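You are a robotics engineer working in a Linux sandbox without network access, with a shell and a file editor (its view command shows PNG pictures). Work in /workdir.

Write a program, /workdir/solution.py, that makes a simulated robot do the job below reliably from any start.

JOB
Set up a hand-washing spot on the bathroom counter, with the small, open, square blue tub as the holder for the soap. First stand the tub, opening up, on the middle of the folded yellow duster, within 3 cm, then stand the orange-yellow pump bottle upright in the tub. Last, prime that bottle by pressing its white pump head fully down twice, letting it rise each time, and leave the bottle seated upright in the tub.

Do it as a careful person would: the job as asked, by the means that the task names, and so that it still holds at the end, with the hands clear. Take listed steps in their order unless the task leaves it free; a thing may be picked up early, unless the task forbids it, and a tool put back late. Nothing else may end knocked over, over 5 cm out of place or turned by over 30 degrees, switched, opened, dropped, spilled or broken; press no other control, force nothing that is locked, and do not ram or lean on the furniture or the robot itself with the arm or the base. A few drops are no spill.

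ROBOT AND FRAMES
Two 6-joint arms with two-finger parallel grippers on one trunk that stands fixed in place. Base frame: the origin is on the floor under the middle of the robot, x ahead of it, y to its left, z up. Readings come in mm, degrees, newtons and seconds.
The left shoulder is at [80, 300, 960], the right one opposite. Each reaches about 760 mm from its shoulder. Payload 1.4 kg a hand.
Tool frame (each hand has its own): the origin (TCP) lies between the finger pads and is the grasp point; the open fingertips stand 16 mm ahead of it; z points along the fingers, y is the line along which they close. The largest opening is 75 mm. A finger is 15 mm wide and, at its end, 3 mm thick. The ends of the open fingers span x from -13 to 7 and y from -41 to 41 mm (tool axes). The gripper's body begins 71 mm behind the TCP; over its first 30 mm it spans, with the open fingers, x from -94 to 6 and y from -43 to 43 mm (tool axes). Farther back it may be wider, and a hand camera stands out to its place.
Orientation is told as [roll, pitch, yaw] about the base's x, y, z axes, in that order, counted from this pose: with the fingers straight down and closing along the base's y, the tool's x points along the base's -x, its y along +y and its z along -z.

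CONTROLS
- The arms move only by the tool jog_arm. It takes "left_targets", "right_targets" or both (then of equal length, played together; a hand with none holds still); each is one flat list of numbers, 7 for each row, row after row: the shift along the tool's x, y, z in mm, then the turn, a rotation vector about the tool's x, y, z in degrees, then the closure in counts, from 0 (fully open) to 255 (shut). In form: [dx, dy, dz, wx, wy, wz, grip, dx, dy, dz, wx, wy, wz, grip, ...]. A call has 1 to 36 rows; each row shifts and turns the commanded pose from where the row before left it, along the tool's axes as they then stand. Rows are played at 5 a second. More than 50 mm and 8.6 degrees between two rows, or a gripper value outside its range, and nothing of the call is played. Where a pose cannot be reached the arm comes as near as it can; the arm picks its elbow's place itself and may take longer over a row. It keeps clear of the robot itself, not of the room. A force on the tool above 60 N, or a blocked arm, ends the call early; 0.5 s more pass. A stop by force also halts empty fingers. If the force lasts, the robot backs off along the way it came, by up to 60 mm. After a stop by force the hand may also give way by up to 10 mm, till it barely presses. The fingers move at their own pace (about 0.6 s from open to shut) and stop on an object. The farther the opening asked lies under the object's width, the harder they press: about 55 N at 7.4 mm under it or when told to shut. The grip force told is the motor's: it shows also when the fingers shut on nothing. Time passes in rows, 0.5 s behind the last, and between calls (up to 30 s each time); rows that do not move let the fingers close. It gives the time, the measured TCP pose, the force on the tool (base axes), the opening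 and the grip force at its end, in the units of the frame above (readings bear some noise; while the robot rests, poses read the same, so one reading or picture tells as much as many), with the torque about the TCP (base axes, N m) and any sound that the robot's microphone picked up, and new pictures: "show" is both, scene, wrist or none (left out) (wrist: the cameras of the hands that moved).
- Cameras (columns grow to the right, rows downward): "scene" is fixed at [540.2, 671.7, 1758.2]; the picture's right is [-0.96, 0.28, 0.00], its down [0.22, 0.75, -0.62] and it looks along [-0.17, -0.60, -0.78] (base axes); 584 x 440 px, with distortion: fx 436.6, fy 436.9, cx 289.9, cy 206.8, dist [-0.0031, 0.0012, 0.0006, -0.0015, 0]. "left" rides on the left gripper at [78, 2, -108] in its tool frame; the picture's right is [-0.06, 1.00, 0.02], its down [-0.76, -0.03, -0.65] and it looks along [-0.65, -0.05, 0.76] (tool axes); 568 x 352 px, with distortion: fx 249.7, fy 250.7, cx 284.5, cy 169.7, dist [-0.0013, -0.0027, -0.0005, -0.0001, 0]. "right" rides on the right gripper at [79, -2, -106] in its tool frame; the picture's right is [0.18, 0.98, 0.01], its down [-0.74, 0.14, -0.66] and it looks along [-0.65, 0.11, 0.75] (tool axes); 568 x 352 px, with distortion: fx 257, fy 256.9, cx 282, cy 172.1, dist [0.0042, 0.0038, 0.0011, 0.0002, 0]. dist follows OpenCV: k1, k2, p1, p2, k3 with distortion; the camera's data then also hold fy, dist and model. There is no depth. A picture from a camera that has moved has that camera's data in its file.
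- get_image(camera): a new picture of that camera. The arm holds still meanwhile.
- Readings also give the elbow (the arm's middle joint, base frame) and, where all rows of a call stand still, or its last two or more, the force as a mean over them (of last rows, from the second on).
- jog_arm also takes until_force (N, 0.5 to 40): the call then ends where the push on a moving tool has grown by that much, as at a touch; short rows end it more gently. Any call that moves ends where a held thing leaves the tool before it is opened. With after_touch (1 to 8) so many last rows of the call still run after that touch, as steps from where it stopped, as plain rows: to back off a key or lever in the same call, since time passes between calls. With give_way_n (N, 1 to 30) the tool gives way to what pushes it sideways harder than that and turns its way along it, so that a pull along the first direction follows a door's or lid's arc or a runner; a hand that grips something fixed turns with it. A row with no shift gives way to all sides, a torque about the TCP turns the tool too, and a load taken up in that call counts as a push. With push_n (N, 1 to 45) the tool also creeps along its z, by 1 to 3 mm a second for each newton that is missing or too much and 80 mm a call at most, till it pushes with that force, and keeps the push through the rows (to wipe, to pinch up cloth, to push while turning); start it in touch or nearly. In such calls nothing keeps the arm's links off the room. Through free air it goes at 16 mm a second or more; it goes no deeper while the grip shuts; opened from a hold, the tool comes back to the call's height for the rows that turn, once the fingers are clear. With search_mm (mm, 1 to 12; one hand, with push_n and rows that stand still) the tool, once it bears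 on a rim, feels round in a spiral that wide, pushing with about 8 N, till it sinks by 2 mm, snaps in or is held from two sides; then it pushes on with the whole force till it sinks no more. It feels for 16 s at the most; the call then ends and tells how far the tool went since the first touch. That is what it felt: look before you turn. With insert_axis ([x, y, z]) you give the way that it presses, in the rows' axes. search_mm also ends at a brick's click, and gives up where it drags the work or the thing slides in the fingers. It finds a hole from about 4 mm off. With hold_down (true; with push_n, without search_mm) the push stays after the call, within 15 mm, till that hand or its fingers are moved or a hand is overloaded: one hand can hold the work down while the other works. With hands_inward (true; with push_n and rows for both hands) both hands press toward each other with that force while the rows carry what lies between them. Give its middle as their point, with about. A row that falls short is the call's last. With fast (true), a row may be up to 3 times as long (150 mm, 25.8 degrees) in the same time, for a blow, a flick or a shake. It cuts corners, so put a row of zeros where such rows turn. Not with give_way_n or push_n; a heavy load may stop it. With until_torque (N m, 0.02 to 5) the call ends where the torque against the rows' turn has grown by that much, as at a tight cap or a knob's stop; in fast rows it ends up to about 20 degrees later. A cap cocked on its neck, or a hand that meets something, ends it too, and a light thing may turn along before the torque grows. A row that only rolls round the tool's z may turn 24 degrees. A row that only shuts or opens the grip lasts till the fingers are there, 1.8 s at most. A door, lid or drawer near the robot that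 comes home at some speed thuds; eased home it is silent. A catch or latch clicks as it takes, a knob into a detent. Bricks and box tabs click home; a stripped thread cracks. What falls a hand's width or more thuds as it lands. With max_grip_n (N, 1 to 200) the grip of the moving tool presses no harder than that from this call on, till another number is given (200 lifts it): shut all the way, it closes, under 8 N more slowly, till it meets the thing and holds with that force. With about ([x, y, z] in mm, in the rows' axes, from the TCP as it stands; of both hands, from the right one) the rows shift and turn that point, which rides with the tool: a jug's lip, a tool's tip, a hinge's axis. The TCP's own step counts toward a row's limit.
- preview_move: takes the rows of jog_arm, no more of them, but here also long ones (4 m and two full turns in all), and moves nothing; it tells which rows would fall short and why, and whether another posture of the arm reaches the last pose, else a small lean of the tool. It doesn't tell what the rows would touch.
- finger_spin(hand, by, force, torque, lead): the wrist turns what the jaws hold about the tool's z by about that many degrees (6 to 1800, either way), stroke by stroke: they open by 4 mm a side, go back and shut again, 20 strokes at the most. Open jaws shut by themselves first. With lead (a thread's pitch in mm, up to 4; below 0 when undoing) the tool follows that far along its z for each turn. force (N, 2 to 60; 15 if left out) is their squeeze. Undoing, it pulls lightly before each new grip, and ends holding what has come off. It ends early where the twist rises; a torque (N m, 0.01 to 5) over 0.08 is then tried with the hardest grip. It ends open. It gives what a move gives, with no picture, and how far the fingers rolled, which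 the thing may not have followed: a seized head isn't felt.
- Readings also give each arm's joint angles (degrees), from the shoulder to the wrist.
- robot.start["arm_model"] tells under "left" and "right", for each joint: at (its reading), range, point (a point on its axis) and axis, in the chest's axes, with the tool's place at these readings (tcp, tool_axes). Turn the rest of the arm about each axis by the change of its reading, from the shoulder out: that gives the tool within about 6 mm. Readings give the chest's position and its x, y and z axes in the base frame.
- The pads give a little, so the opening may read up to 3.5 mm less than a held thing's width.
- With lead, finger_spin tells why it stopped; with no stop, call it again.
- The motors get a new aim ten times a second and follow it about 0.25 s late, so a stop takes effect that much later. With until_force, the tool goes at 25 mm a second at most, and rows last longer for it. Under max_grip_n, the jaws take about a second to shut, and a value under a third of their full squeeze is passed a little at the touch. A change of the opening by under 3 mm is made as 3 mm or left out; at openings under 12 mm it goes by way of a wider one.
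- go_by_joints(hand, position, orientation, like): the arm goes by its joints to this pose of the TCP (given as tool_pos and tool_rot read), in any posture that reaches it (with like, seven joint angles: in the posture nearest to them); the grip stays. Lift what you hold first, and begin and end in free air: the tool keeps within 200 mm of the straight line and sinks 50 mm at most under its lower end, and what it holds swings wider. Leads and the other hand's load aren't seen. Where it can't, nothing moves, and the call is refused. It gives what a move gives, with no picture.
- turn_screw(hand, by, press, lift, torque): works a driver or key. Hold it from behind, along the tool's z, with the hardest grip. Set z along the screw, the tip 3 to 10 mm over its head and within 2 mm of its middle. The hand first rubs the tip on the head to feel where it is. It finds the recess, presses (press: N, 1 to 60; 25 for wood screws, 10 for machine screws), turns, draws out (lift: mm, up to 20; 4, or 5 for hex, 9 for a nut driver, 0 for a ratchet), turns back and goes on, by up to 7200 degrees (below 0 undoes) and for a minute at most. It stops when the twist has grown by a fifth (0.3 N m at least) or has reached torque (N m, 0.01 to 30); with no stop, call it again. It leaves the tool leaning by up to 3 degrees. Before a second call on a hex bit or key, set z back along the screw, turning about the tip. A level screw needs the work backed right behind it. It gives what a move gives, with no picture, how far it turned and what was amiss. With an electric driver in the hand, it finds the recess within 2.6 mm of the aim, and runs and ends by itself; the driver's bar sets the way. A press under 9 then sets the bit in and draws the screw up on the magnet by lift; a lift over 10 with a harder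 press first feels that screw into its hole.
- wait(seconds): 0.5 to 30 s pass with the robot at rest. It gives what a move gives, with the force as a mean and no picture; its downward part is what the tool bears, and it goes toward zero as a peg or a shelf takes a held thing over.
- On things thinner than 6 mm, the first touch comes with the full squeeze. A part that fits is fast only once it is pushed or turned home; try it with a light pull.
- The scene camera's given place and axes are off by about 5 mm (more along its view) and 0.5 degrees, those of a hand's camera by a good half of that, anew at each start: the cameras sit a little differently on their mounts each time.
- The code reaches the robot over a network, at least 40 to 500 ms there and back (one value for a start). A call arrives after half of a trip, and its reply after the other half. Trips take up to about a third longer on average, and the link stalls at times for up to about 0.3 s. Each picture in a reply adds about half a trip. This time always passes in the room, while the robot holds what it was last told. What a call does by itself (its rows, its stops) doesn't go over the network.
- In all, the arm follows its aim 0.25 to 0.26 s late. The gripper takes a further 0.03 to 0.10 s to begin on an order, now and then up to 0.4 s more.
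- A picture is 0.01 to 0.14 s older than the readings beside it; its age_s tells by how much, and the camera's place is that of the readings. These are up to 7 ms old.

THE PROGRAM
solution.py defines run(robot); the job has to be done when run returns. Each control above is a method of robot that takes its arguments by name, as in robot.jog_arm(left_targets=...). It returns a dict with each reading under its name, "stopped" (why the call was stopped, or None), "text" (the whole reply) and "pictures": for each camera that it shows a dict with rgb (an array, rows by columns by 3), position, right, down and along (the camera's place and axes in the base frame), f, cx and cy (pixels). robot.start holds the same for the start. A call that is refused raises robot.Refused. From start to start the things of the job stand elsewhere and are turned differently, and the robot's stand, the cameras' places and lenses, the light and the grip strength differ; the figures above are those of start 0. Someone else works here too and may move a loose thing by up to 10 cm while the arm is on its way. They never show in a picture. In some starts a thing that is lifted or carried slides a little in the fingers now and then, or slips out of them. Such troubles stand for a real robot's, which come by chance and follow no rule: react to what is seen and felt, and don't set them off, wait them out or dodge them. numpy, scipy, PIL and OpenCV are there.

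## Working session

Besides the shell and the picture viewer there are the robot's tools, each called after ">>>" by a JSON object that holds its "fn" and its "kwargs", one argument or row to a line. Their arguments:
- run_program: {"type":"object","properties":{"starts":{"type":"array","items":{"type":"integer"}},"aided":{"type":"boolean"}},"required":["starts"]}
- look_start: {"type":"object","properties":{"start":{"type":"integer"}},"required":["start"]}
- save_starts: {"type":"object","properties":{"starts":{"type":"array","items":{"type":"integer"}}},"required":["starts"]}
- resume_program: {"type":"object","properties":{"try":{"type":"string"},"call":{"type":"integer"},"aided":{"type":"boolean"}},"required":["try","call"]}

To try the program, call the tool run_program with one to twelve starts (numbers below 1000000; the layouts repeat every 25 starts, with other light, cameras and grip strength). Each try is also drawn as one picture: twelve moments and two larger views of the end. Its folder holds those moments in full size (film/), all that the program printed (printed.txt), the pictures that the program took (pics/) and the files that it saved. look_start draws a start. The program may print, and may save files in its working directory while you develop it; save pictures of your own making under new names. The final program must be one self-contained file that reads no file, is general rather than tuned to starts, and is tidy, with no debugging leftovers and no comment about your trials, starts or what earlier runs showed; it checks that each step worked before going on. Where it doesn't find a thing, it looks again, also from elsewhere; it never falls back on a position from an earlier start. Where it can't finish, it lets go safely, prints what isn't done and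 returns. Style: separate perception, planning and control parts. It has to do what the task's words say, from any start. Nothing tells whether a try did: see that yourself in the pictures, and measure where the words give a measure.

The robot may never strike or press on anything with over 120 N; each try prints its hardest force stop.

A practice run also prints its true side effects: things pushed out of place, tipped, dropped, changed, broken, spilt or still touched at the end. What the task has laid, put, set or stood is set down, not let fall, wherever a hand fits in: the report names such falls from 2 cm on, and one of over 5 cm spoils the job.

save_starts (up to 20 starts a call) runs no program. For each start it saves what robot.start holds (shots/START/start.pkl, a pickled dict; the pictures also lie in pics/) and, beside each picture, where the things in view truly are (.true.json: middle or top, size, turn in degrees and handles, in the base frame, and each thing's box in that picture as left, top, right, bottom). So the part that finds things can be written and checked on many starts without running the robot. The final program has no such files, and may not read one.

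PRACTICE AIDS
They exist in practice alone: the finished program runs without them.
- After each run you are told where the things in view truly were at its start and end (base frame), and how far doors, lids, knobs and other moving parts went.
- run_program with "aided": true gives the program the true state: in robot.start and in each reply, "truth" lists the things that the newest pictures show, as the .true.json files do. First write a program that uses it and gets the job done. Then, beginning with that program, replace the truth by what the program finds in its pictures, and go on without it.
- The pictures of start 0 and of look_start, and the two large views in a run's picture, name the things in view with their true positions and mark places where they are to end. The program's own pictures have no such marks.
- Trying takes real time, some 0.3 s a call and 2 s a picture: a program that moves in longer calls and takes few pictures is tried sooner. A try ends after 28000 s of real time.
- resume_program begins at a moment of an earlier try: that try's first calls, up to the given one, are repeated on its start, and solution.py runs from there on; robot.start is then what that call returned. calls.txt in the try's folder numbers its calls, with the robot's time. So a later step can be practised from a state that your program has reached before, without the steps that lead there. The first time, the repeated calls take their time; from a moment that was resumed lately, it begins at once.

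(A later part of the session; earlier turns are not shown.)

```bash
cd /workdir && sed -n 850,1250p solution.py
```

```text
            joints = np.clip(joints + change * min(1, 25 / np.abs(change).max()), self.low, self.high)
        return None

    def wound_up(self, joints, force, point):
        """The joint command with which the arm, held at these angles, pushes with force at a tool point."""
        tool, jacobian = self.forward(joints)
        return joints + force @ (carry_over(tool.pos, tool(point)) @ jacobian)[:3] / self.STIFFNESS

    def pressing(self, pose, force, point):
        """The command with which the tool at pose presses down at one of its points, with the force
        or as hard as it can. It rolls forward over that point as far as it must to spare the wrist."""
        options, axis = [(0, 0, pose)], heading(self.azimuth(pose.pos) + 90)
        for roll in range(-10, 15):
            rotation = turn(roll * axis) @ pose.rot
            joints = self.inverse(Pose(pose(point) - rotation @ point, rotation))
            if joints is not None:
                per_newton = self.wound_up(joints, -UP, point) - joints
                most = min(force, self.MOST_WIND_UP / abs(per_newton[1:4].sum()))
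                options.append((most, -abs(roll), self.forward(joints + most * per_newton)[0]))
        return max(options, key=lambda option: option[:2])[2]

    def azimuth(self, point):
        return bearing(point - self.points[0])


def hand_spheres(opening):
    """The hand as spheres (x, y, z, radius) in the tool frame: fingers, body, wrist and camera."""
    finger = [(3, 1, 13, 3), (-4, 1, 12, 3), (2, 2, 2, 4), (-7, 2, 0, 4), (1, 4, -12, 5), (-11, 4, -16, 5),
              (0, 7, -28, 7), (-20, 6, -34, 6), (-2, 10, -46, 9), (-30, 8, -50, 8),
              (-3, 11, -64, 10), (-30, 11, -66, 10), (-55, 10, -66, 10), (-80, 10, -70, 10)]
    spheres = [(x, sign * (opening / 2 + y), z, r) for x, y, z, r in finger for sign in (-1, 1)]
    spheres += [(x, y, -86, 15) for x in (-9, -32, -56, -79) for y in (-32, 0, 32)]
    spheres += [(-44, 0, z, 36) for z in (-120, -150, -180)] + [(-60, 0, -215, 50)]
    spheres += [(x, 0, -130, 8) for x in (10, 35, 60)] + [(90, 0, -119, 19)]
    return np.array(spheres, float)


def box_distance(points, half, height):
    beyond = np.abs(points - height / 2 * UP) - [half, half, height / 2]
    return np.linalg.norm(np.maximum(beyond, 0), axis=1) + np.minimum(beyond.max(1), 0)


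def cylinder_distance(points, radius, bottom, top):
    beyond = np.c_[np.hypot(points[:, 0], points[:, 1]) - radius,
                   np.maximum(bottom - points[:, 2], points[:, 2] - top)]
    return np.linalg.norm(np.maximum(beyond, 0), axis=1) + np.minimum(beyond.max(1), 0)


def thing_distance(thing, points):
    """Distance of points from a thing; the pump's nozzle counts as pointing every way."""
    local = thing.nominal(np.zeros(9), points)
    if thing.name == "duster":
        return box_distance(local, DUSTER_HALF, DUSTER_HEIGHT)
    if thing.name == "tub":
        hollow = box_distance(local - TUB_FLOOR * UP, TUB_HALF - TUB_WALL, 500)
        return np.maximum(box_distance(local, TUB_HALF, TUB_HEIGHT), -hollow)
    return np.minimum.reduce([cylinder_distance(local, BOTTLE_RADIUS, 0, BOTTLE_SHOULDER - 4),
                              cylinder_distance(local, COLLAR_RADIUS, 0, PUMP_TOP),
                              cylinder_distance(local, NOZZLE_REACH, PUMP_TOP - 12, PUMP_TOP)])


def between(start, end, shift=20.0, angle=6.0):
    """Evenly spaced poses on the straight way from start (left out) to end."""
    step = start.step_to(end)
    count = max(1, int(np.ceil(max(length(step[:3]) / shift, length(step[3:]) / angle))))
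    return [start.stepped(step * (i + 1) / count) for i in range(count)]


class Grasp:
    """A way to take a thing: the tub by the middle of a wall, the bottle round its body.
    The hand's poses follow the thing's newest estimate."""

    def __init__(self, thing, side, azimuth, tilt, wall=0):
        self.thing, self.side, self.azimuth, self.tilt, self.wall = thing, side, azimuth, tilt, wall
        self.opening = WALL_OPENING if wall else WIDE_OPEN

    def pose(self):
        thing, azimuth, spot = self.thing, self.azimuth, BOTTLE_GRIP_HEIGHT * UP
        if self.wall:
            yaw = bearing(thing.pose.rot[:, 0])
            azimuth += wrap(yaw - azimuth, 90)
            spot = (TUB_HALF - TUB_WALL / 2) * heading(azimuth - yaw + 90 * self.wall) + WALL_GRIP_HEIGHT * UP
        return Pose(thing.body(points=spot), thing.pose.leaning() @ attitude(azimuth, self.tilt))

    def approach(self, pose):
        """A look-out pose, a pose just clear of the thing, and pose itself."""
        offsets = ((-70, 0, 75), (-12, 0, 48)) if self.wall else ((-115, 0, 25), (-62, 0, 8))
        return [pose @ Pose(offset @ attitude(0, self.tilt)) for offset in offsets] + [pose]


class Planner:
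    """Chooses grasps, places and routes that the arms reach and that keep clear of things."""

    def __init__(self, start, world):
        self.world = world
        self.arms = {side: Kinematics(start, side) for side in SIDES}

    def joints(self, side, pose, guess=None):
        return self.arms[side].inverse(pose @ self.world.error[side].inverse(), guess)

    def reaches(self, side, poses):
        joints = None
        for pose in poses:
            joints = self.joints(side, pose, joints)
            if joints is None:
                return False
        return True

    def reach(self, side, point):
        """How far out from the shoulder a point lies."""
        return length(level(point - self.arms[side].points[0]))

    def nearest_side(self, point):
        return min(SIDES, key=lambda side: self.reach(side, point))

    def drawn_in(self, point, reach, most):
        """The point, moved by no more than most toward the nearest shoulder if it lies beyond reach."""
        way = level(point - self.arms[self.nearest_side(point)].points[0])
        return point - np.clip(length(way) - reach, 0, most) * way / length(way)

    def distance(self, points, ignore=()):
        """Distance of points from the things and the clutter."""
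        world = self.world
        gaps = [thing_distance(thing, points) for thing in world.things if thing.found and thing not in ignore]
        return np.minimum.reduce(gaps + [world.worktop.distance(points, world.counter)])

    def clearance(self, side, poses, opening, ignore=()):
        """Least gap that the hand and its load keep at each of these poses."""
        world, spheres = self.world, hand_spheres(opening)
        for thing in world.things:
            if thing.holder == side:
                outer = thing.points[:: max(1, len(thing.points) // 70)]
                load = thing.in_hand(np.r_[outer, outer * [1, 1, 0.5]])
                spheres, ignore = np.r_[spheres, np.c_[load, np.full(len(load), 3)]], (*ignore, thing)
        points = np.concatenate([pose(spheres[:, :3]) for pose in poses])
        other_hand = world.tool(other(side))([-30, 0, -90])
        shoulder = self.arms[side].points[1]
        gaps = np.minimum.reduce([self.distance(points, ignore), points[:, 2] - world.counter + 6,
                                  np.linalg.norm(points - other_hand, axis=1) - 125,
                                  (points - shoulder)[:, [0, 2]].max(1) - 60])
        return (gaps.reshape(len(poses), -1) - spheres[:, 3]).min(1)

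    def park_pose(self, side):
        """Drawn back to the side, out of the scene camera's way, looking over the counter."""
        sign = 1 if side == "left" else -1
        shoulder = self.arms[side].points[1]
        return Pose(shoulder + [165, sign * 100, 75], attitude(-sign * 22, 35))

    def search_poses(self, side):
        """Other places before the counter from which a hand's camera overlooks it."""
        sign = 1 if side == "left" else -1
        shoulder = self.arms[side].points[1]
        return [Pose(shoulder + [ahead, sign * out, up], attitude(sign * azimuth, tilt))
                for ahead, out, up, azimuth, tilt in ((210, 0, 130, 15, 25), (220, -140, 110, -45, 30))]

    def route(self, side, goal, opening, anyway=False):
        """Via poses, ending with goal, of a short and low way that keeps clear of everything;
        with anyway, as clear as can be."""
        start = self.world.tool(side)
        loaded = any(thing.holder == side for thing in self.world.things)
        middle = start.stepped(start.step_to(goal) / 2)
        options = [(0, [goal])]
        for back, up in itertools.product((0, 30, 60, 90, 120, 160, 200), (0, 30, 70, 120, 180)):
            shift, price = np.array([-back, 0, up]), back + (2 if loaded else 0.8) * up
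            first, second, third = (pose.shifted(shift) for pose in (start, middle, goal))
            options += [(price + 1, [second, goal]), (1.3 * price + 2, [first, goal]),
                        (1.3 * price + 2, [third, goal]), (1.5 * price + 3, [first, third, goal])]
        at_ends = self.clearance(side, [start, goal], opening)
        best, least = None, np.inf
        for price, vias in cheapest_first(options):
            if price >= least:
                break
            poses = [pose for a, b in zip([start] + vias, vias) for pose in between(a, b)]
            places = np.array([pose.pos for pose in poses])
            wanted = np.minimum.reduce([gap - 2 + 0.2 * np.linalg.norm(places - end.pos, axis=1)
                                        for gap, end in zip(at_ends, (start, goal))])
            gaps = self.clearance(side, poses, opening)
            price += 40 * max(0, (np.minimum(wanted, 24) - gaps).max())
            clear = anyway or (gaps > np.minimum(wanted - 6, 3)).all()
            if price < least and clear and self.reaches(side, poses[2:] or [goal]):
                best, least = vias, price
        if best is None:
            raise Trouble(f"no clear way for the {side} hand")
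        return best

    def grasps(self, thing, side):
        """Feasible grasps of the thing where it stands, as (price, grasp), cheapest first."""
        radial = self.arms[side].azimuth(thing.pose.pos)
        if thing is self.world.tub:
            along = wrap(bearing(thing.pose.rot[:, 0]) - radial, 90)
            swings = [swing for swing in (along - 90, along, along + 90) if abs(swing) < 65]
            options = [Grasp(thing, side, radial + swing, tilt, wall)
                       for swing in swings for tilt in (25, 35, 43, 50) for wall in (-1, 1)]
        else:
            options = [Grasp(thing, side, radial + swing, 69) for swing in range(-60, 61, 10)]
        priced = []
        for grasp in options:
            poses = grasp.approach(grasp.pose())
            gap = self.clearance(side, poses, grasp.opening, ignore=(thing,)).min()
            if gap > 2 and self.reaches(side, poses + [poses[-1].shifted(self.reserve(thing, radial))]):
                price = 0.3 * abs(grasp.azimuth - radial) + 0.5 * grasp.tilt + 4 * max(0, 25 - gap)
                priced.append((price, grasp))
        return cheapest_first(priced)

    def reserve(self, thing, azimuth):
        """A shift up and outward that the arm must still manage at a grasp or a release."""
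        return 12 * heading(azimuth) + (40 if thing is self.world.tub else 80) * UP

    def release_pose(self, in_hand, spot, azimuth):
        """Tool pose, facing azimuth, that stands a thing held like this upright on the spot."""
        hand = in_hand.inverse()
        return Pose(spot, turn([0, 0, azimuth + 90 - bearing(hand.rot[:, 1])])) @ hand

    def release(self, grasp, spot):
        """The cheapest azimuth at which the hand can leave the thing on the spot, as (price, azimuth)."""
        thing, side = grasp.thing, grasp.side
        in_hand = thing.in_hand if thing.holder else grasp.pose().inverse() @ thing.pose
        radial = self.arms[side].azimuth(spot)
        options = []
        for swing in range(-50, 51, 10):
            poses = grasp.approach(self.release_pose(in_hand, spot, radial + swing))
            gap = self.clearance(side, poses, grasp.opening, ignore=(thing,)).min()
            if gap > 2:
                options.append((0.3 * abs(swing) + 4 * max(0, 20 - gap), radial + swing, poses))
        for price, azimuth, poses in cheapest_first(options):
            if self.reaches(side, [poses[-1].shifted(self.reserve(thing, radial))] + poses):
                return price, azimuth
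        return np.inf, None

    def direct_transfer(self, spot, grasps):
        """The best of these grasps for a carry straight to the spot, as (price, grasp, azimuth)."""
        best = (np.inf, None, None)
        for price, grasp in grasps:
            if price < best[0]:
                more, azimuth = self.release(grasp, spot)
                best = min(best, (price + more, grasp, azimuth), key=lambda option: option[0])
        return best

    def transfer(self, thing, spot):
        """The next leg of bringing the thing to the spot, as (grasp, relay, azimuth). The relay is
        None for the spot itself, else a free place from which the other hand can take over."""
        grasps = {side: self.grasps(thing, side) for side in SIDES}
        least, grasp, azimuth = self.direct_transfer(spot, grasps["left"] + grasps["right"])
        best = (grasp, None, azimuth)
        taker = self.nearest_side(spot)
        workable = 0
        for price, place in self.relay_places(thing, taker):
            if price + 40 >= least or workable == 6:
                break
            first, grasp, azimuth = self.direct_transfer(place, grasps[other(taker)])
            if grasp is None:
                continue
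            stood, in_hand = thing.pose, grasp.pose().inverse() @ thing.pose
            thing.pose = self.release_pose(in_hand, place, azimuth) @ in_hand
            second = self.direct_transfer(spot, self.grasps(thing, taker))[0]
            thing.pose = stood
            workable += second < np.inf
            if price + first + second < least:
                least, best = price + first + second, (grasp, place, azimuth)
        if best[0] is None:
            raise Trouble(f"no hand can bring the {thing.name} there")
        return best

    def crampedness(self, thing, place, ignore=()):
        """The price of standing the thing at a place near other things or the counter's edge."""
        rim = np.hypot(thing.points[:, 0], thing.points[:, 1]).max()
        gap = self.distance(place + np.outer((5, 30, 55), UP), (thing, *ignore)).min() - rim
        depth = self.world.worktop.depth(place)
        return 2 * max(0, 35 - gap) + max(0, 105 - depth) if gap > 0 and depth > 70 else np.inf

    def counter_places(self, thing, origin, per_mm):
        """Places on the counter for the thing, as (price, place), dearer with the distance from origin."""
        places = np.array(list(itertools.product(range(400, 660, 25), range(-420, 421, 30), [self.world.counter])))
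        return [(self.crampedness(thing, place) + per_mm * length(level(place - origin)), place) for place in places]

    def relay_places(self, thing, taker):
        """Free places within both arms' reach, as (price, place), cheapest first; for the tub these
        include the duster."""
        duster, origin = self.world.duster, thing.pose.pos
        places = self.counter_places(thing, origin, 0.1)
        if thing is self.world.tub:
            places += [(25 + self.crampedness(thing, place, (duster,)), place)
                       for place in duster.pose(list(itertools.product((-45, 0, 45), (-45, 0, 45), [DUSTER_HEIGHT])))]
        farthest = min(670, self.reach(taker, origin) - 15)
        return cheapest_first((30 + price + 0.5 * max(0, self.reach(taker, place) - 580), place)
                              for price, place in places
                              if self.reach(taker, place) < farthest and self.reach(other(taker), place) < ARM_REACH)

    def refuge(self, grasp, origin):
        """A free place near origin, and an azimuth, to put the grasped thing aside."""
        for _, place in cheapest_first(self.counter_places(grasp.thing, origin, 0.4)):
            azimuth = self.release(grasp, place)[1] if self.reach(grasp.side, place) < ARM_REACH else None
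            if azimuth is not None:
                return place, azimuth
        raise Trouble(f"there is no room to set the {grasp.thing.name} down")

    def press_pose(self, side, tilt):
        """Tool pose with the heel of the hand on the middle of the pump head."""
        head = self.world.bottle.body(points=PUMP_TOP * UP)
        rotation = attitude(self.arms[side].azimuth(head), tilt)
        return Pose(head - rotation @ HEEL[side], rotation)

    def press_approach(self, side, tilt):
        """A look-out pose, a pose that scoops the fingertips over the nozzle, and one over the head."""
        pose, scoop = self.press_pose(side, tilt), self.press_pose(side, 72)
        back = -heading(self.arms[side].azimuth(pose.pos))
        return [pose.shifted(105 * back + 45 * UP), scoop.shifted(55 * back + 48 * UP),
                pose.shifted((5 + 13 / np.tan(np.radians(tilt))) * UP)]

    def presser(self):
        """The side and the least tilt with which a hand reaches the pump; steep hands press hardest."""
        first = self.nearest_side(self.world.bottle.pose.pos)
        for tilt, side in itertools.product(range(30, 66, 3), (first, other(first))):
            if self.reaches(side, self.press_approach(side, tilt) + [self.press_pose(side, tilt)]):
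                return side, tilt
        raise Trouble("no hand reaches the pump")


# ======================================================================================
# Control
# ======================================================================================

class Arm:
    """Moves one hand to true poses. The joints are soft, so the commanded pose (aim) is kept
    apart from the pose that is read."""

    MOST_ROWS = 36

    def __init__(self, robot, side, world, planner):
        self.robot, self.side, self.world, self.planner = robot, side, world, planner
        self.model = planner.arms[side]
        self.reply = robot.start
        self.aim = tool_reading(robot.start, side)
        self.opening = WIDE_OPEN
        self.load = 0.0

    @property
    def pose(self):
        return self.world.tool(self.side)

    @property
    def told(self):
        return self.world.told[self.side]

    def reading(self, name):
        return np.array(self.reply[f"{self.side}_{name}"])

    def play(self, aims, **options):
        """Command these poses, one per row."""
        closure = round(255 * (1 - self.opening / WIDE_OPEN))
        for first in range(0, len(aims), self.MOST_ROWS):
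            rows, last = [], self.aim
            for aim in aims[first:first + self.MOST_ROWS]:
                rows += [*Pose().step_to(last.inverse() @ aim).tolist(), closure]
                last = aim
            try:
                self.reply = self.robot.jog_arm(**{self.side + "_targets": rows}, **options)
            except self.robot.Refused as refusal:
                raise Trouble(f"a move was refused: {refusal}") from refusal
            self.aim = last
            self.world.follow(self.reply)
            if self.reply["stopped"] or "out of reach" in self.reply["text"]:
                self.aim = self.told
            if self.reply["stopped"]:
                raise Trouble(self.reply["stopped"].split(";")[0])

    def pushing(self, told, force, point=(0, 0, 0)):
        """The aim at which the arm, standing at the pose told, exerts force at a tool point."""
        joints = self.model.inverse(told) if force.any() else None
        return told if joints is None else self.model.forward(self.model.wound_up(joints, force, point))[0]

    def aim_for(self, pose):
        return self.pushing(pose @ self.world.error[self.side].inverse(), self.load * UP)

    def move(self, vias, speed=130.0):
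        """Go straight from via to via, easing in and out; speed is in mm/s."""
        corners = [self.aim] + [self.aim_for(pose) for pose in vias]
        fine = [pose for a, b in zip(corners, corners[1:]) for pose in between(a, b, speed / 20, 1.5)]
        aims, at = [], -1
        while at < len(fine) - 1:
            at += min(4, len(aims) + 1, (len(fine) - at) // 2)
            aims.append(fine[at])
        self.play(aims)

    def travel(self, goal, speed=130.0, anyway=False):
        opening = max(self.opening, self.world.opening[self.side])
        self.move(self.planner.route(self.side, goal, opening, anyway), speed)

    def nudge(self, step, speed=40.0):
        self.play(between(self.aim, self.aim.stepped(step), speed / 5))

    def settle(self, goal, tolerance=2.0):
        """Work off the lag that friction and load leave; the height may be off by twice the tolerance."""
        for _ in range(5):
            miss = self.pose.step_to(goal)
            if length(miss[:3] * [1, 1, 0.5]) < tolerance and length(miss[3:]) < tolerance:
                return
            if length(self.aim.pos + miss[:3] - self.aim_for(goal).pos) > 40:
                raise Trouble(f"the {self.side} hand is held back")
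            self.nudge(miss)
```

```bash
cd /workdir && sed -n 1250,1614p solution.py
```

```text
    def grip(self, opening, **options):
        self.opening = opening
        self.play([self.aim] * 2, **options)
        return float(self.reading("width"))

    def relax(self):
        """Aim at where the hand is, so that it neither bears nor pushes anything."""
        self.load = 0.0
        self.play(between(self.aim, self.told.shifted(-2 * UP), 8, 3))

    def lower_to(self, goal):
        """Sink straight to the goal's height in small steps."""
        for _ in range(8):
            miss = goal.pos - self.pose.pos
            if miss[2] > -1.5:
                return
            self.nudge(np.r_[np.clip(level(miss), -2, 2) - 4 * UP, 0, 0, 0])

    def lower_onto(self, goal):
        """Sink toward goal in small steps until something bears the hand or its load;
        tells how far above the goal that is."""
        self.nudge(self.pose.step_to(goal.shifted(9 * UP)))
        stalls = 0
        for _ in range(12):
            before = self.pose.pos[2]
            drift = np.clip(level(goal.pos - self.pose.pos), -2, 2) * (stalls == 0)
            self.nudge(np.r_[drift - 4 * UP, 0, 0, 0])
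            stalls = stalls + 1 if before - self.pose.pos[2] < 1.8 else 0
            if stalls >= (2 if self.pose.pos[2] < goal.pos[2] + 7 else 5):
                break
        return self.pose.pos[2] - goal.pos[2]


class Job:
    """The steps of the job. Each round looks at the counter and does the first step not yet done."""

    ROUNDS = 14

    def __init__(self, robot):
        self.robot = robot
        self.world = World(robot.start)
        self.planner = Planner(robot.start, self.world)
        self.arms = {side: Arm(robot, side, self.world, self.planner) for side in SIDES}
        self.grasp = self.origin = None
        self.strokes = 0

    # ---- looking

    def look(self, *sides):
        """Update the world from the scene camera and these hands' cameras."""
        pictures = {}
        for camera in ("scene", *sides):
            pictures.update(self.robot.get_image(camera=camera)["pictures"])
        self.world.observe(pictures)

    def park(self, side):
        arm, goal = self.arms[side], self.planner.park_pose(side)
        if length(arm.pose.pos - goal.pos) > 30:
            arm.opening = WIDE_OPEN
            arm.travel(goal, 170, anyway=True)

    def survey(self):
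        """Draw both hands clear and find all the things, from other places too if need be."""
        for side in SIDES:
            self.park(side)
        self.look(*SIDES)
        missing = [thing for thing in self.world.things if not thing.seen_by]
        if len(missing) < len(self.world.things):
            self.world.map_clutter()
        for thing in missing:
            self.world.loosen(thing.name, (40, 40))
        for side in SIDES:
            for pose in self.planner.search_poses(side):
                if missing:
                    self.arms[side].travel(pose, 170, anyway=True)
                    self.look(side)
                    missing = [thing for thing in missing if not thing.seen_by]
            self.park(side)
        if missing:
            raise Trouble(f"the {missing[0].name} is not to be seen")

    def tub_spot(self):
        """The duster's middle, or a little short of it where the arm would be too stretched to pump."""
        return self.planner.drawn_in(self.world.duster.pose(DUSTER_HEIGHT * UP), 485, 16)

    def bottle_spot(self):
        """A little short of the tub's middle, since a soft hand sets things down forward."""
        if not self.tub_in_place():
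            raise Trouble("the tub is no longer on the middle of the duster")
        return self.planner.drawn_in(self.world.tub.pose(TUB_FLOOR * UP), 0, 5)

    def tub_in_place(self, tolerance=28):
        tub, middle = self.world.tub.pose, self.world.duster.pose(DUSTER_HEIGHT * UP)
        return tub.lean() < 10 and length(level(tub.pos - middle)) < tolerance

    def bottle_in_tub(self, lean=10):
        bottle, floor = self.world.bottle.pose, self.world.tub.pose(TUB_FLOOR * UP)
        return bottle.lean() < lean and length(bottle.pos - floor) < 38

    # ---- carrying

    def check_hold(self, grasp):
        low, high = (0.8, 9) if grasp.wall else (40, 68)
        if not low < self.world.opening[grasp.side] < high:
            raise Trouble(f"the {grasp.thing.name} is not in the hand")

    def pick(self, grasp):
        """Close in on the thing in three stages, looking after each; then grip and lift it."""
        thing, arm = grasp.thing, self.arms[grasp.side]
        self.grasp = grasp
        for stage, leeway in enumerate((25, 12, 8)):
            self.origin = thing.pose.pos
            goal = grasp.approach(grasp.pose())[stage]
            if stage == 0:
                arm.opening = WIDE_OPEN
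                arm.travel(goal, 170)
            else:
                if arm.opening != grasp.opening:
                    arm.grip(grasp.opening)
                arm.move([goal], 80)
                arm.settle(goal, 3)
            self.look(arm.side)
            if stage and arm.side not in thing.seen_by:
                self.world.unsettle(thing)
                self.look(*SIDES)
            seen = arm.side in thing.seen_by if stage else thing.seen_by
            if not seen or length(level(thing.pose.pos - self.origin)) > leeway:
                raise Trouble(f"the {thing.name} is not where it was")
            if stage == 1 and not thing.recognised(self.world.views[arm.side]):
                self.world.forget(thing)
                raise Trouble(f"that is not the {thing.name}")
        arm.settle(grasp.pose())
        width = arm.grip(0)
        self.check_hold(grasp)
        lift = 75 if self.bottle_in_tub(60) else 35
        self.world.hold(thing, arm.side)
        arm.load = WEIGHTS[thing.name]
        arm.move([arm.pose, arm.pose.shifted(lift * UP)], 80)
        self.look(arm.side)
        self.check_hold(grasp)
        if length(grasp.pose().pos - arm.pose.pos) > 16 or arm.reading("width") < width - 4:
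            raise Trouble(f"the {thing.name} sits badly in the hand")

    def put(self, grasp, spot, azimuth, headroom):
        """Stand the held thing on the place that spot() tells."""
        thing, arm = grasp.thing, self.arms[grasp.side]

        def goal():
            return self.planner.release_pose(thing.in_hand, spot(), azimuth)

        for _ in range(5):
            if length(level(thing.pose.pos - spot())) > 25:
                arm.travel(goal().shifted((headroom + 8) * UP))
            else:
                arm.settle(goal().shifted(headroom * UP))
            self.look(*SIDES)
            self.check_hold(grasp)
            if length(level(thing.pose.pos - spot())) < 4 and thing.pose.lean() < 3:
                break
        if length(level(thing.pose.pos - spot())) > 10:
            raise Trouble(f"the {thing.name} does not come over its place")
        if arm.lower_onto(goal()) > 16:
            raise Trouble(f"the {thing.name} is caught above its place")
        self.leave(grasp, spot()[2] - self.world.counter)

    def leave(self, grasp, height):
        """Let go of a thing that stands this high above the counter, and draw the hand back."""
        arm = self.arms[grasp.side]
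        arm.relax()
        self.world.rest(grasp.thing, max(0, height - DUSTER_GIVE), 3)
        if self.bottle_in_tub() and self.tub_in_place():
            self.world.rest(self.world.tub, DUSTER_HEIGHT - 2 * DUSTER_GIVE, 1)
        arm.grip(grasp.opening)
        arm.move(grasp.approach(arm.pose)[1::-1], 80)
        self.grasp = None
        self.look(arm.side)

    def put_at(self, grasp, place, azimuth):
        height = place[2] - self.world.counter
        self.put(grasp, lambda: level(place) + (self.world.counter + height) * UP, azimuth, 20)

    def bring(self, thing, spot, headroom):
        """Carry the thing to the spot, or to where the other hand can take it on."""
        goal = spot()
        try:
            grasp, relay, azimuth = self.planner.transfer(thing, goal)
        except Trouble:
            self.world.forget(thing)  # what is out of reach may be a look-alike, so search afresh
            raise
        self.strokes = 0
        self.pick(grasp)
        if relay is None:
            self.put(grasp, spot, azimuth, headroom)
        else:
            self.put_at(grasp, relay, azimuth)

    def empty_tub(self):
        """Stand the bottle on the counter, so that the tub can be moved."""
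        bottle = self.world.bottle
        options = [option for side in SIDES for option in self.planner.grasps(bottle, side)]
        if not options:
            raise Trouble("no hand reaches the bottle in the tub")
        _, grasp = min(options, key=lambda option: option[0])
        place, azimuth = self.planner.refuge(grasp, bottle.pose.pos)
        self.pick(grasp)
        self.put_at(grasp, place, azimuth)

    def recover(self):
        """After a failed carry, set down what is still held, open the hand and draw it back."""
        grasp = self.grasp
        if grasp is None:
            return
        thing, arm = grasp.thing, self.arms[grasp.side]
        if thing.holder:
            arm.grip(0)
            try:
                self.check_hold(grasp)
            except Trouble:
                arm.load = 0.0
                self.world.rest(thing, 0, 40)
        if thing.holder:
            arm.move([arm.pose.shifted(15 * UP)], 60)
            self.look(*SIDES)
            self.put_at(grasp, *self.planner.refuge(grasp, self.origin))
            return
        if arm.opening == 0:
            arm.grip(grasp.opening)
        self.grasp = None
        closed_in = length(level(arm.pose.pos - self.origin)) < 70
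        if closed_in or self.planner.clearance(arm.side, [arm.pose], arm.opening).min() < 25:
            arm.move(grasp.approach(arm.pose)[1::-1], 80)

    # ---- priming

    def heel_on_bottle(self, side):
        """How far the heel of the hand is beside and above the risen pump head, by the hand's camera."""
        world = self.world
        for _ in range(3):
            world.strain(side)
            world.observe(self.robot.get_image(camera=side)["pictures"], world.bottle)
            if world.bottle.seen_by:
                break
        x, y, z = world.bottle.nominal(np.zeros(9), world.tool(side)(HEEL[side]))
        return np.hypot(x, y), z - PUMP_TOP

    def touch_pump(self, side, tilt):
        """Rest the heel of the hand on the middle of the pump head."""
        arm, bottle = self.arms[side], self.world.bottle
        for attempt in range(12):
            beside, above = self.heel_on_bottle(side)
            goal = self.planner.press_pose(side, tilt)
            if beside > 25 or (attempt and not bottle.seen_by):
                raise Trouble("the bottle is not under the hand")
            if bottle.seen_by and above < 4 and beside < 3 + attempt / 3:
                return
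            if bottle.seen_by and above < 22 and beside < 2 + attempt / 4:
                arm.lower_to(goal)
            else:
                arm.settle(goal.shifted(13 * UP) if beside < 5 else self.planner.press_approach(side, tilt)[-1])
        raise Trouble("the hand does not come onto the pump head")

    def stroke(self, side, tilt):
        """Press the pump ever harder until it is seen to give no further, then let it rise."""
        world, arm, heel = self.world, self.arms[side], HEEL[side]
        self.touch_pump(side, tilt)
        touch, unbent, depths = arm.told, world.error[side], [0, 0]
        full = False
        try:
            for force in PRESS_FORCES:
                sunk = touch.shifted((arm.told(heel) - touch(heel)) * UP)
                arm.play(between(arm.aim, arm.model.pressing(sunk, force, heel), 8, 3))
                beside, above = self.heel_on_bottle(side)
                if beside > 11:
                    break
                if world.bottle.seen_by:
                    depths.append(-above)
                at_rest = depths[-1] > PUMP_STROKE - 4 and depths[-1] - depths[-3] < 1.5
                full = at_rest or max(depths) > PUMP_STROKE - 1
                if at_rest:
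                    break
        finally:
            self.strokes += full
            world.error[side] = unbent
            arm.play(between(arm.aim, touch, 12, 3))
            arm.settle(self.planner.press_pose(side, tilt).shifted(15 * UP))
        if not full:
            raise Trouble("the pump did not go fully down")
        if self.heel_on_bottle(side)[1] < 4:
            raise Trouble("the hand did not come off the pump")

    def prime(self):
        """Bring a hand over the pump, make the strokes that are missing, and draw it back."""
        side, tilt = self.planner.presser()
        arm, bottle = self.arms[side], self.world.bottle
        stood = bottle.pose.pos
        arm.opening = WIDE_OPEN
        arm.travel(self.planner.press_approach(side, tilt)[0])
        self.look(*SIDES)
        if not bottle.seen_by or length(bottle.pose.pos - stood) > 15:
            raise Trouble("the bottle is not where it was")
        self.heel_on_bottle(side)
        try:
            arm.move(self.planner.press_approach(side, tilt), 80)
            while self.strokes < 2:
                self.stroke(side, tilt)
        finally:
            arm.move(self.planner.press_approach(side, tilt)[::-1], 80)

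    # ---- the whole job

    def steps_left(self):
        """The steps that are not done, as far as the newest pictures tell."""
        found = all(thing.found and not thing.holder for thing in self.world.things)
        bottle = found and self.bottle_in_tub()
        done = {"stand the tub on the duster": found and self.tub_in_place(27 if bottle else 23),
                "stand the bottle in the tub": bottle,
                "press the pump twice": self.strokes >= 2}
        return list(itertools.dropwhile(done.get, done))

    def place_tub(self):
        if self.bottle_in_tub(60):
            self.empty_tub()
        else:
            self.bring(self.world.tub, self.tub_spot, 20)

    def place_bottle(self):
        self.bring(self.world.bottle, self.bottle_spot, TUB_HEIGHT + 11)

    def let_go(self):
        """Lower what is still held onto whatever is below it, and open the hand."""
        for thing in self.world.things:
            if thing.holder:
                arm = self.arms[thing.holder]
                arm.lower_onto(arm.pose.shifted((self.world.counter + DUSTER_HEIGHT - thing.pose.pos[2]) * UP))
                self.leave(self.grasp, thing.pose.pos[2] - self.world.counter)

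    def give_up(self):
        """Leave everything standing with the hands clear, and tell what is not done."""
        for action in (self.recover, self.let_go, self.survey):
            with contextlib.suppress(Trouble):
                action()
        print("Not done:", "; ".join(self.steps_left()) or "a last check of the result")

    def do(self):
        self.world.observe({"scene": self.robot.start["pictures"]["scene"]})
        for side, arm in self.arms.items():
            with contextlib.suppress(Trouble):
                arm.move([arm.pose.shifted(100 * UP), self.planner.park_pose(side)])
        steps = (self.place_tub, self.place_bottle, self.prime)
        for _ in range(self.ROUNDS):
            try:
                self.recover()
                self.survey()
                if not self.steps_left():
                    print("Done.")
                    return
                steps[-len(self.steps_left())]()
            except Trouble as trouble:
                print(f"Trying again: {trouble}")
        self.give_up()


def run(robot):
    Job(robot).do()
```

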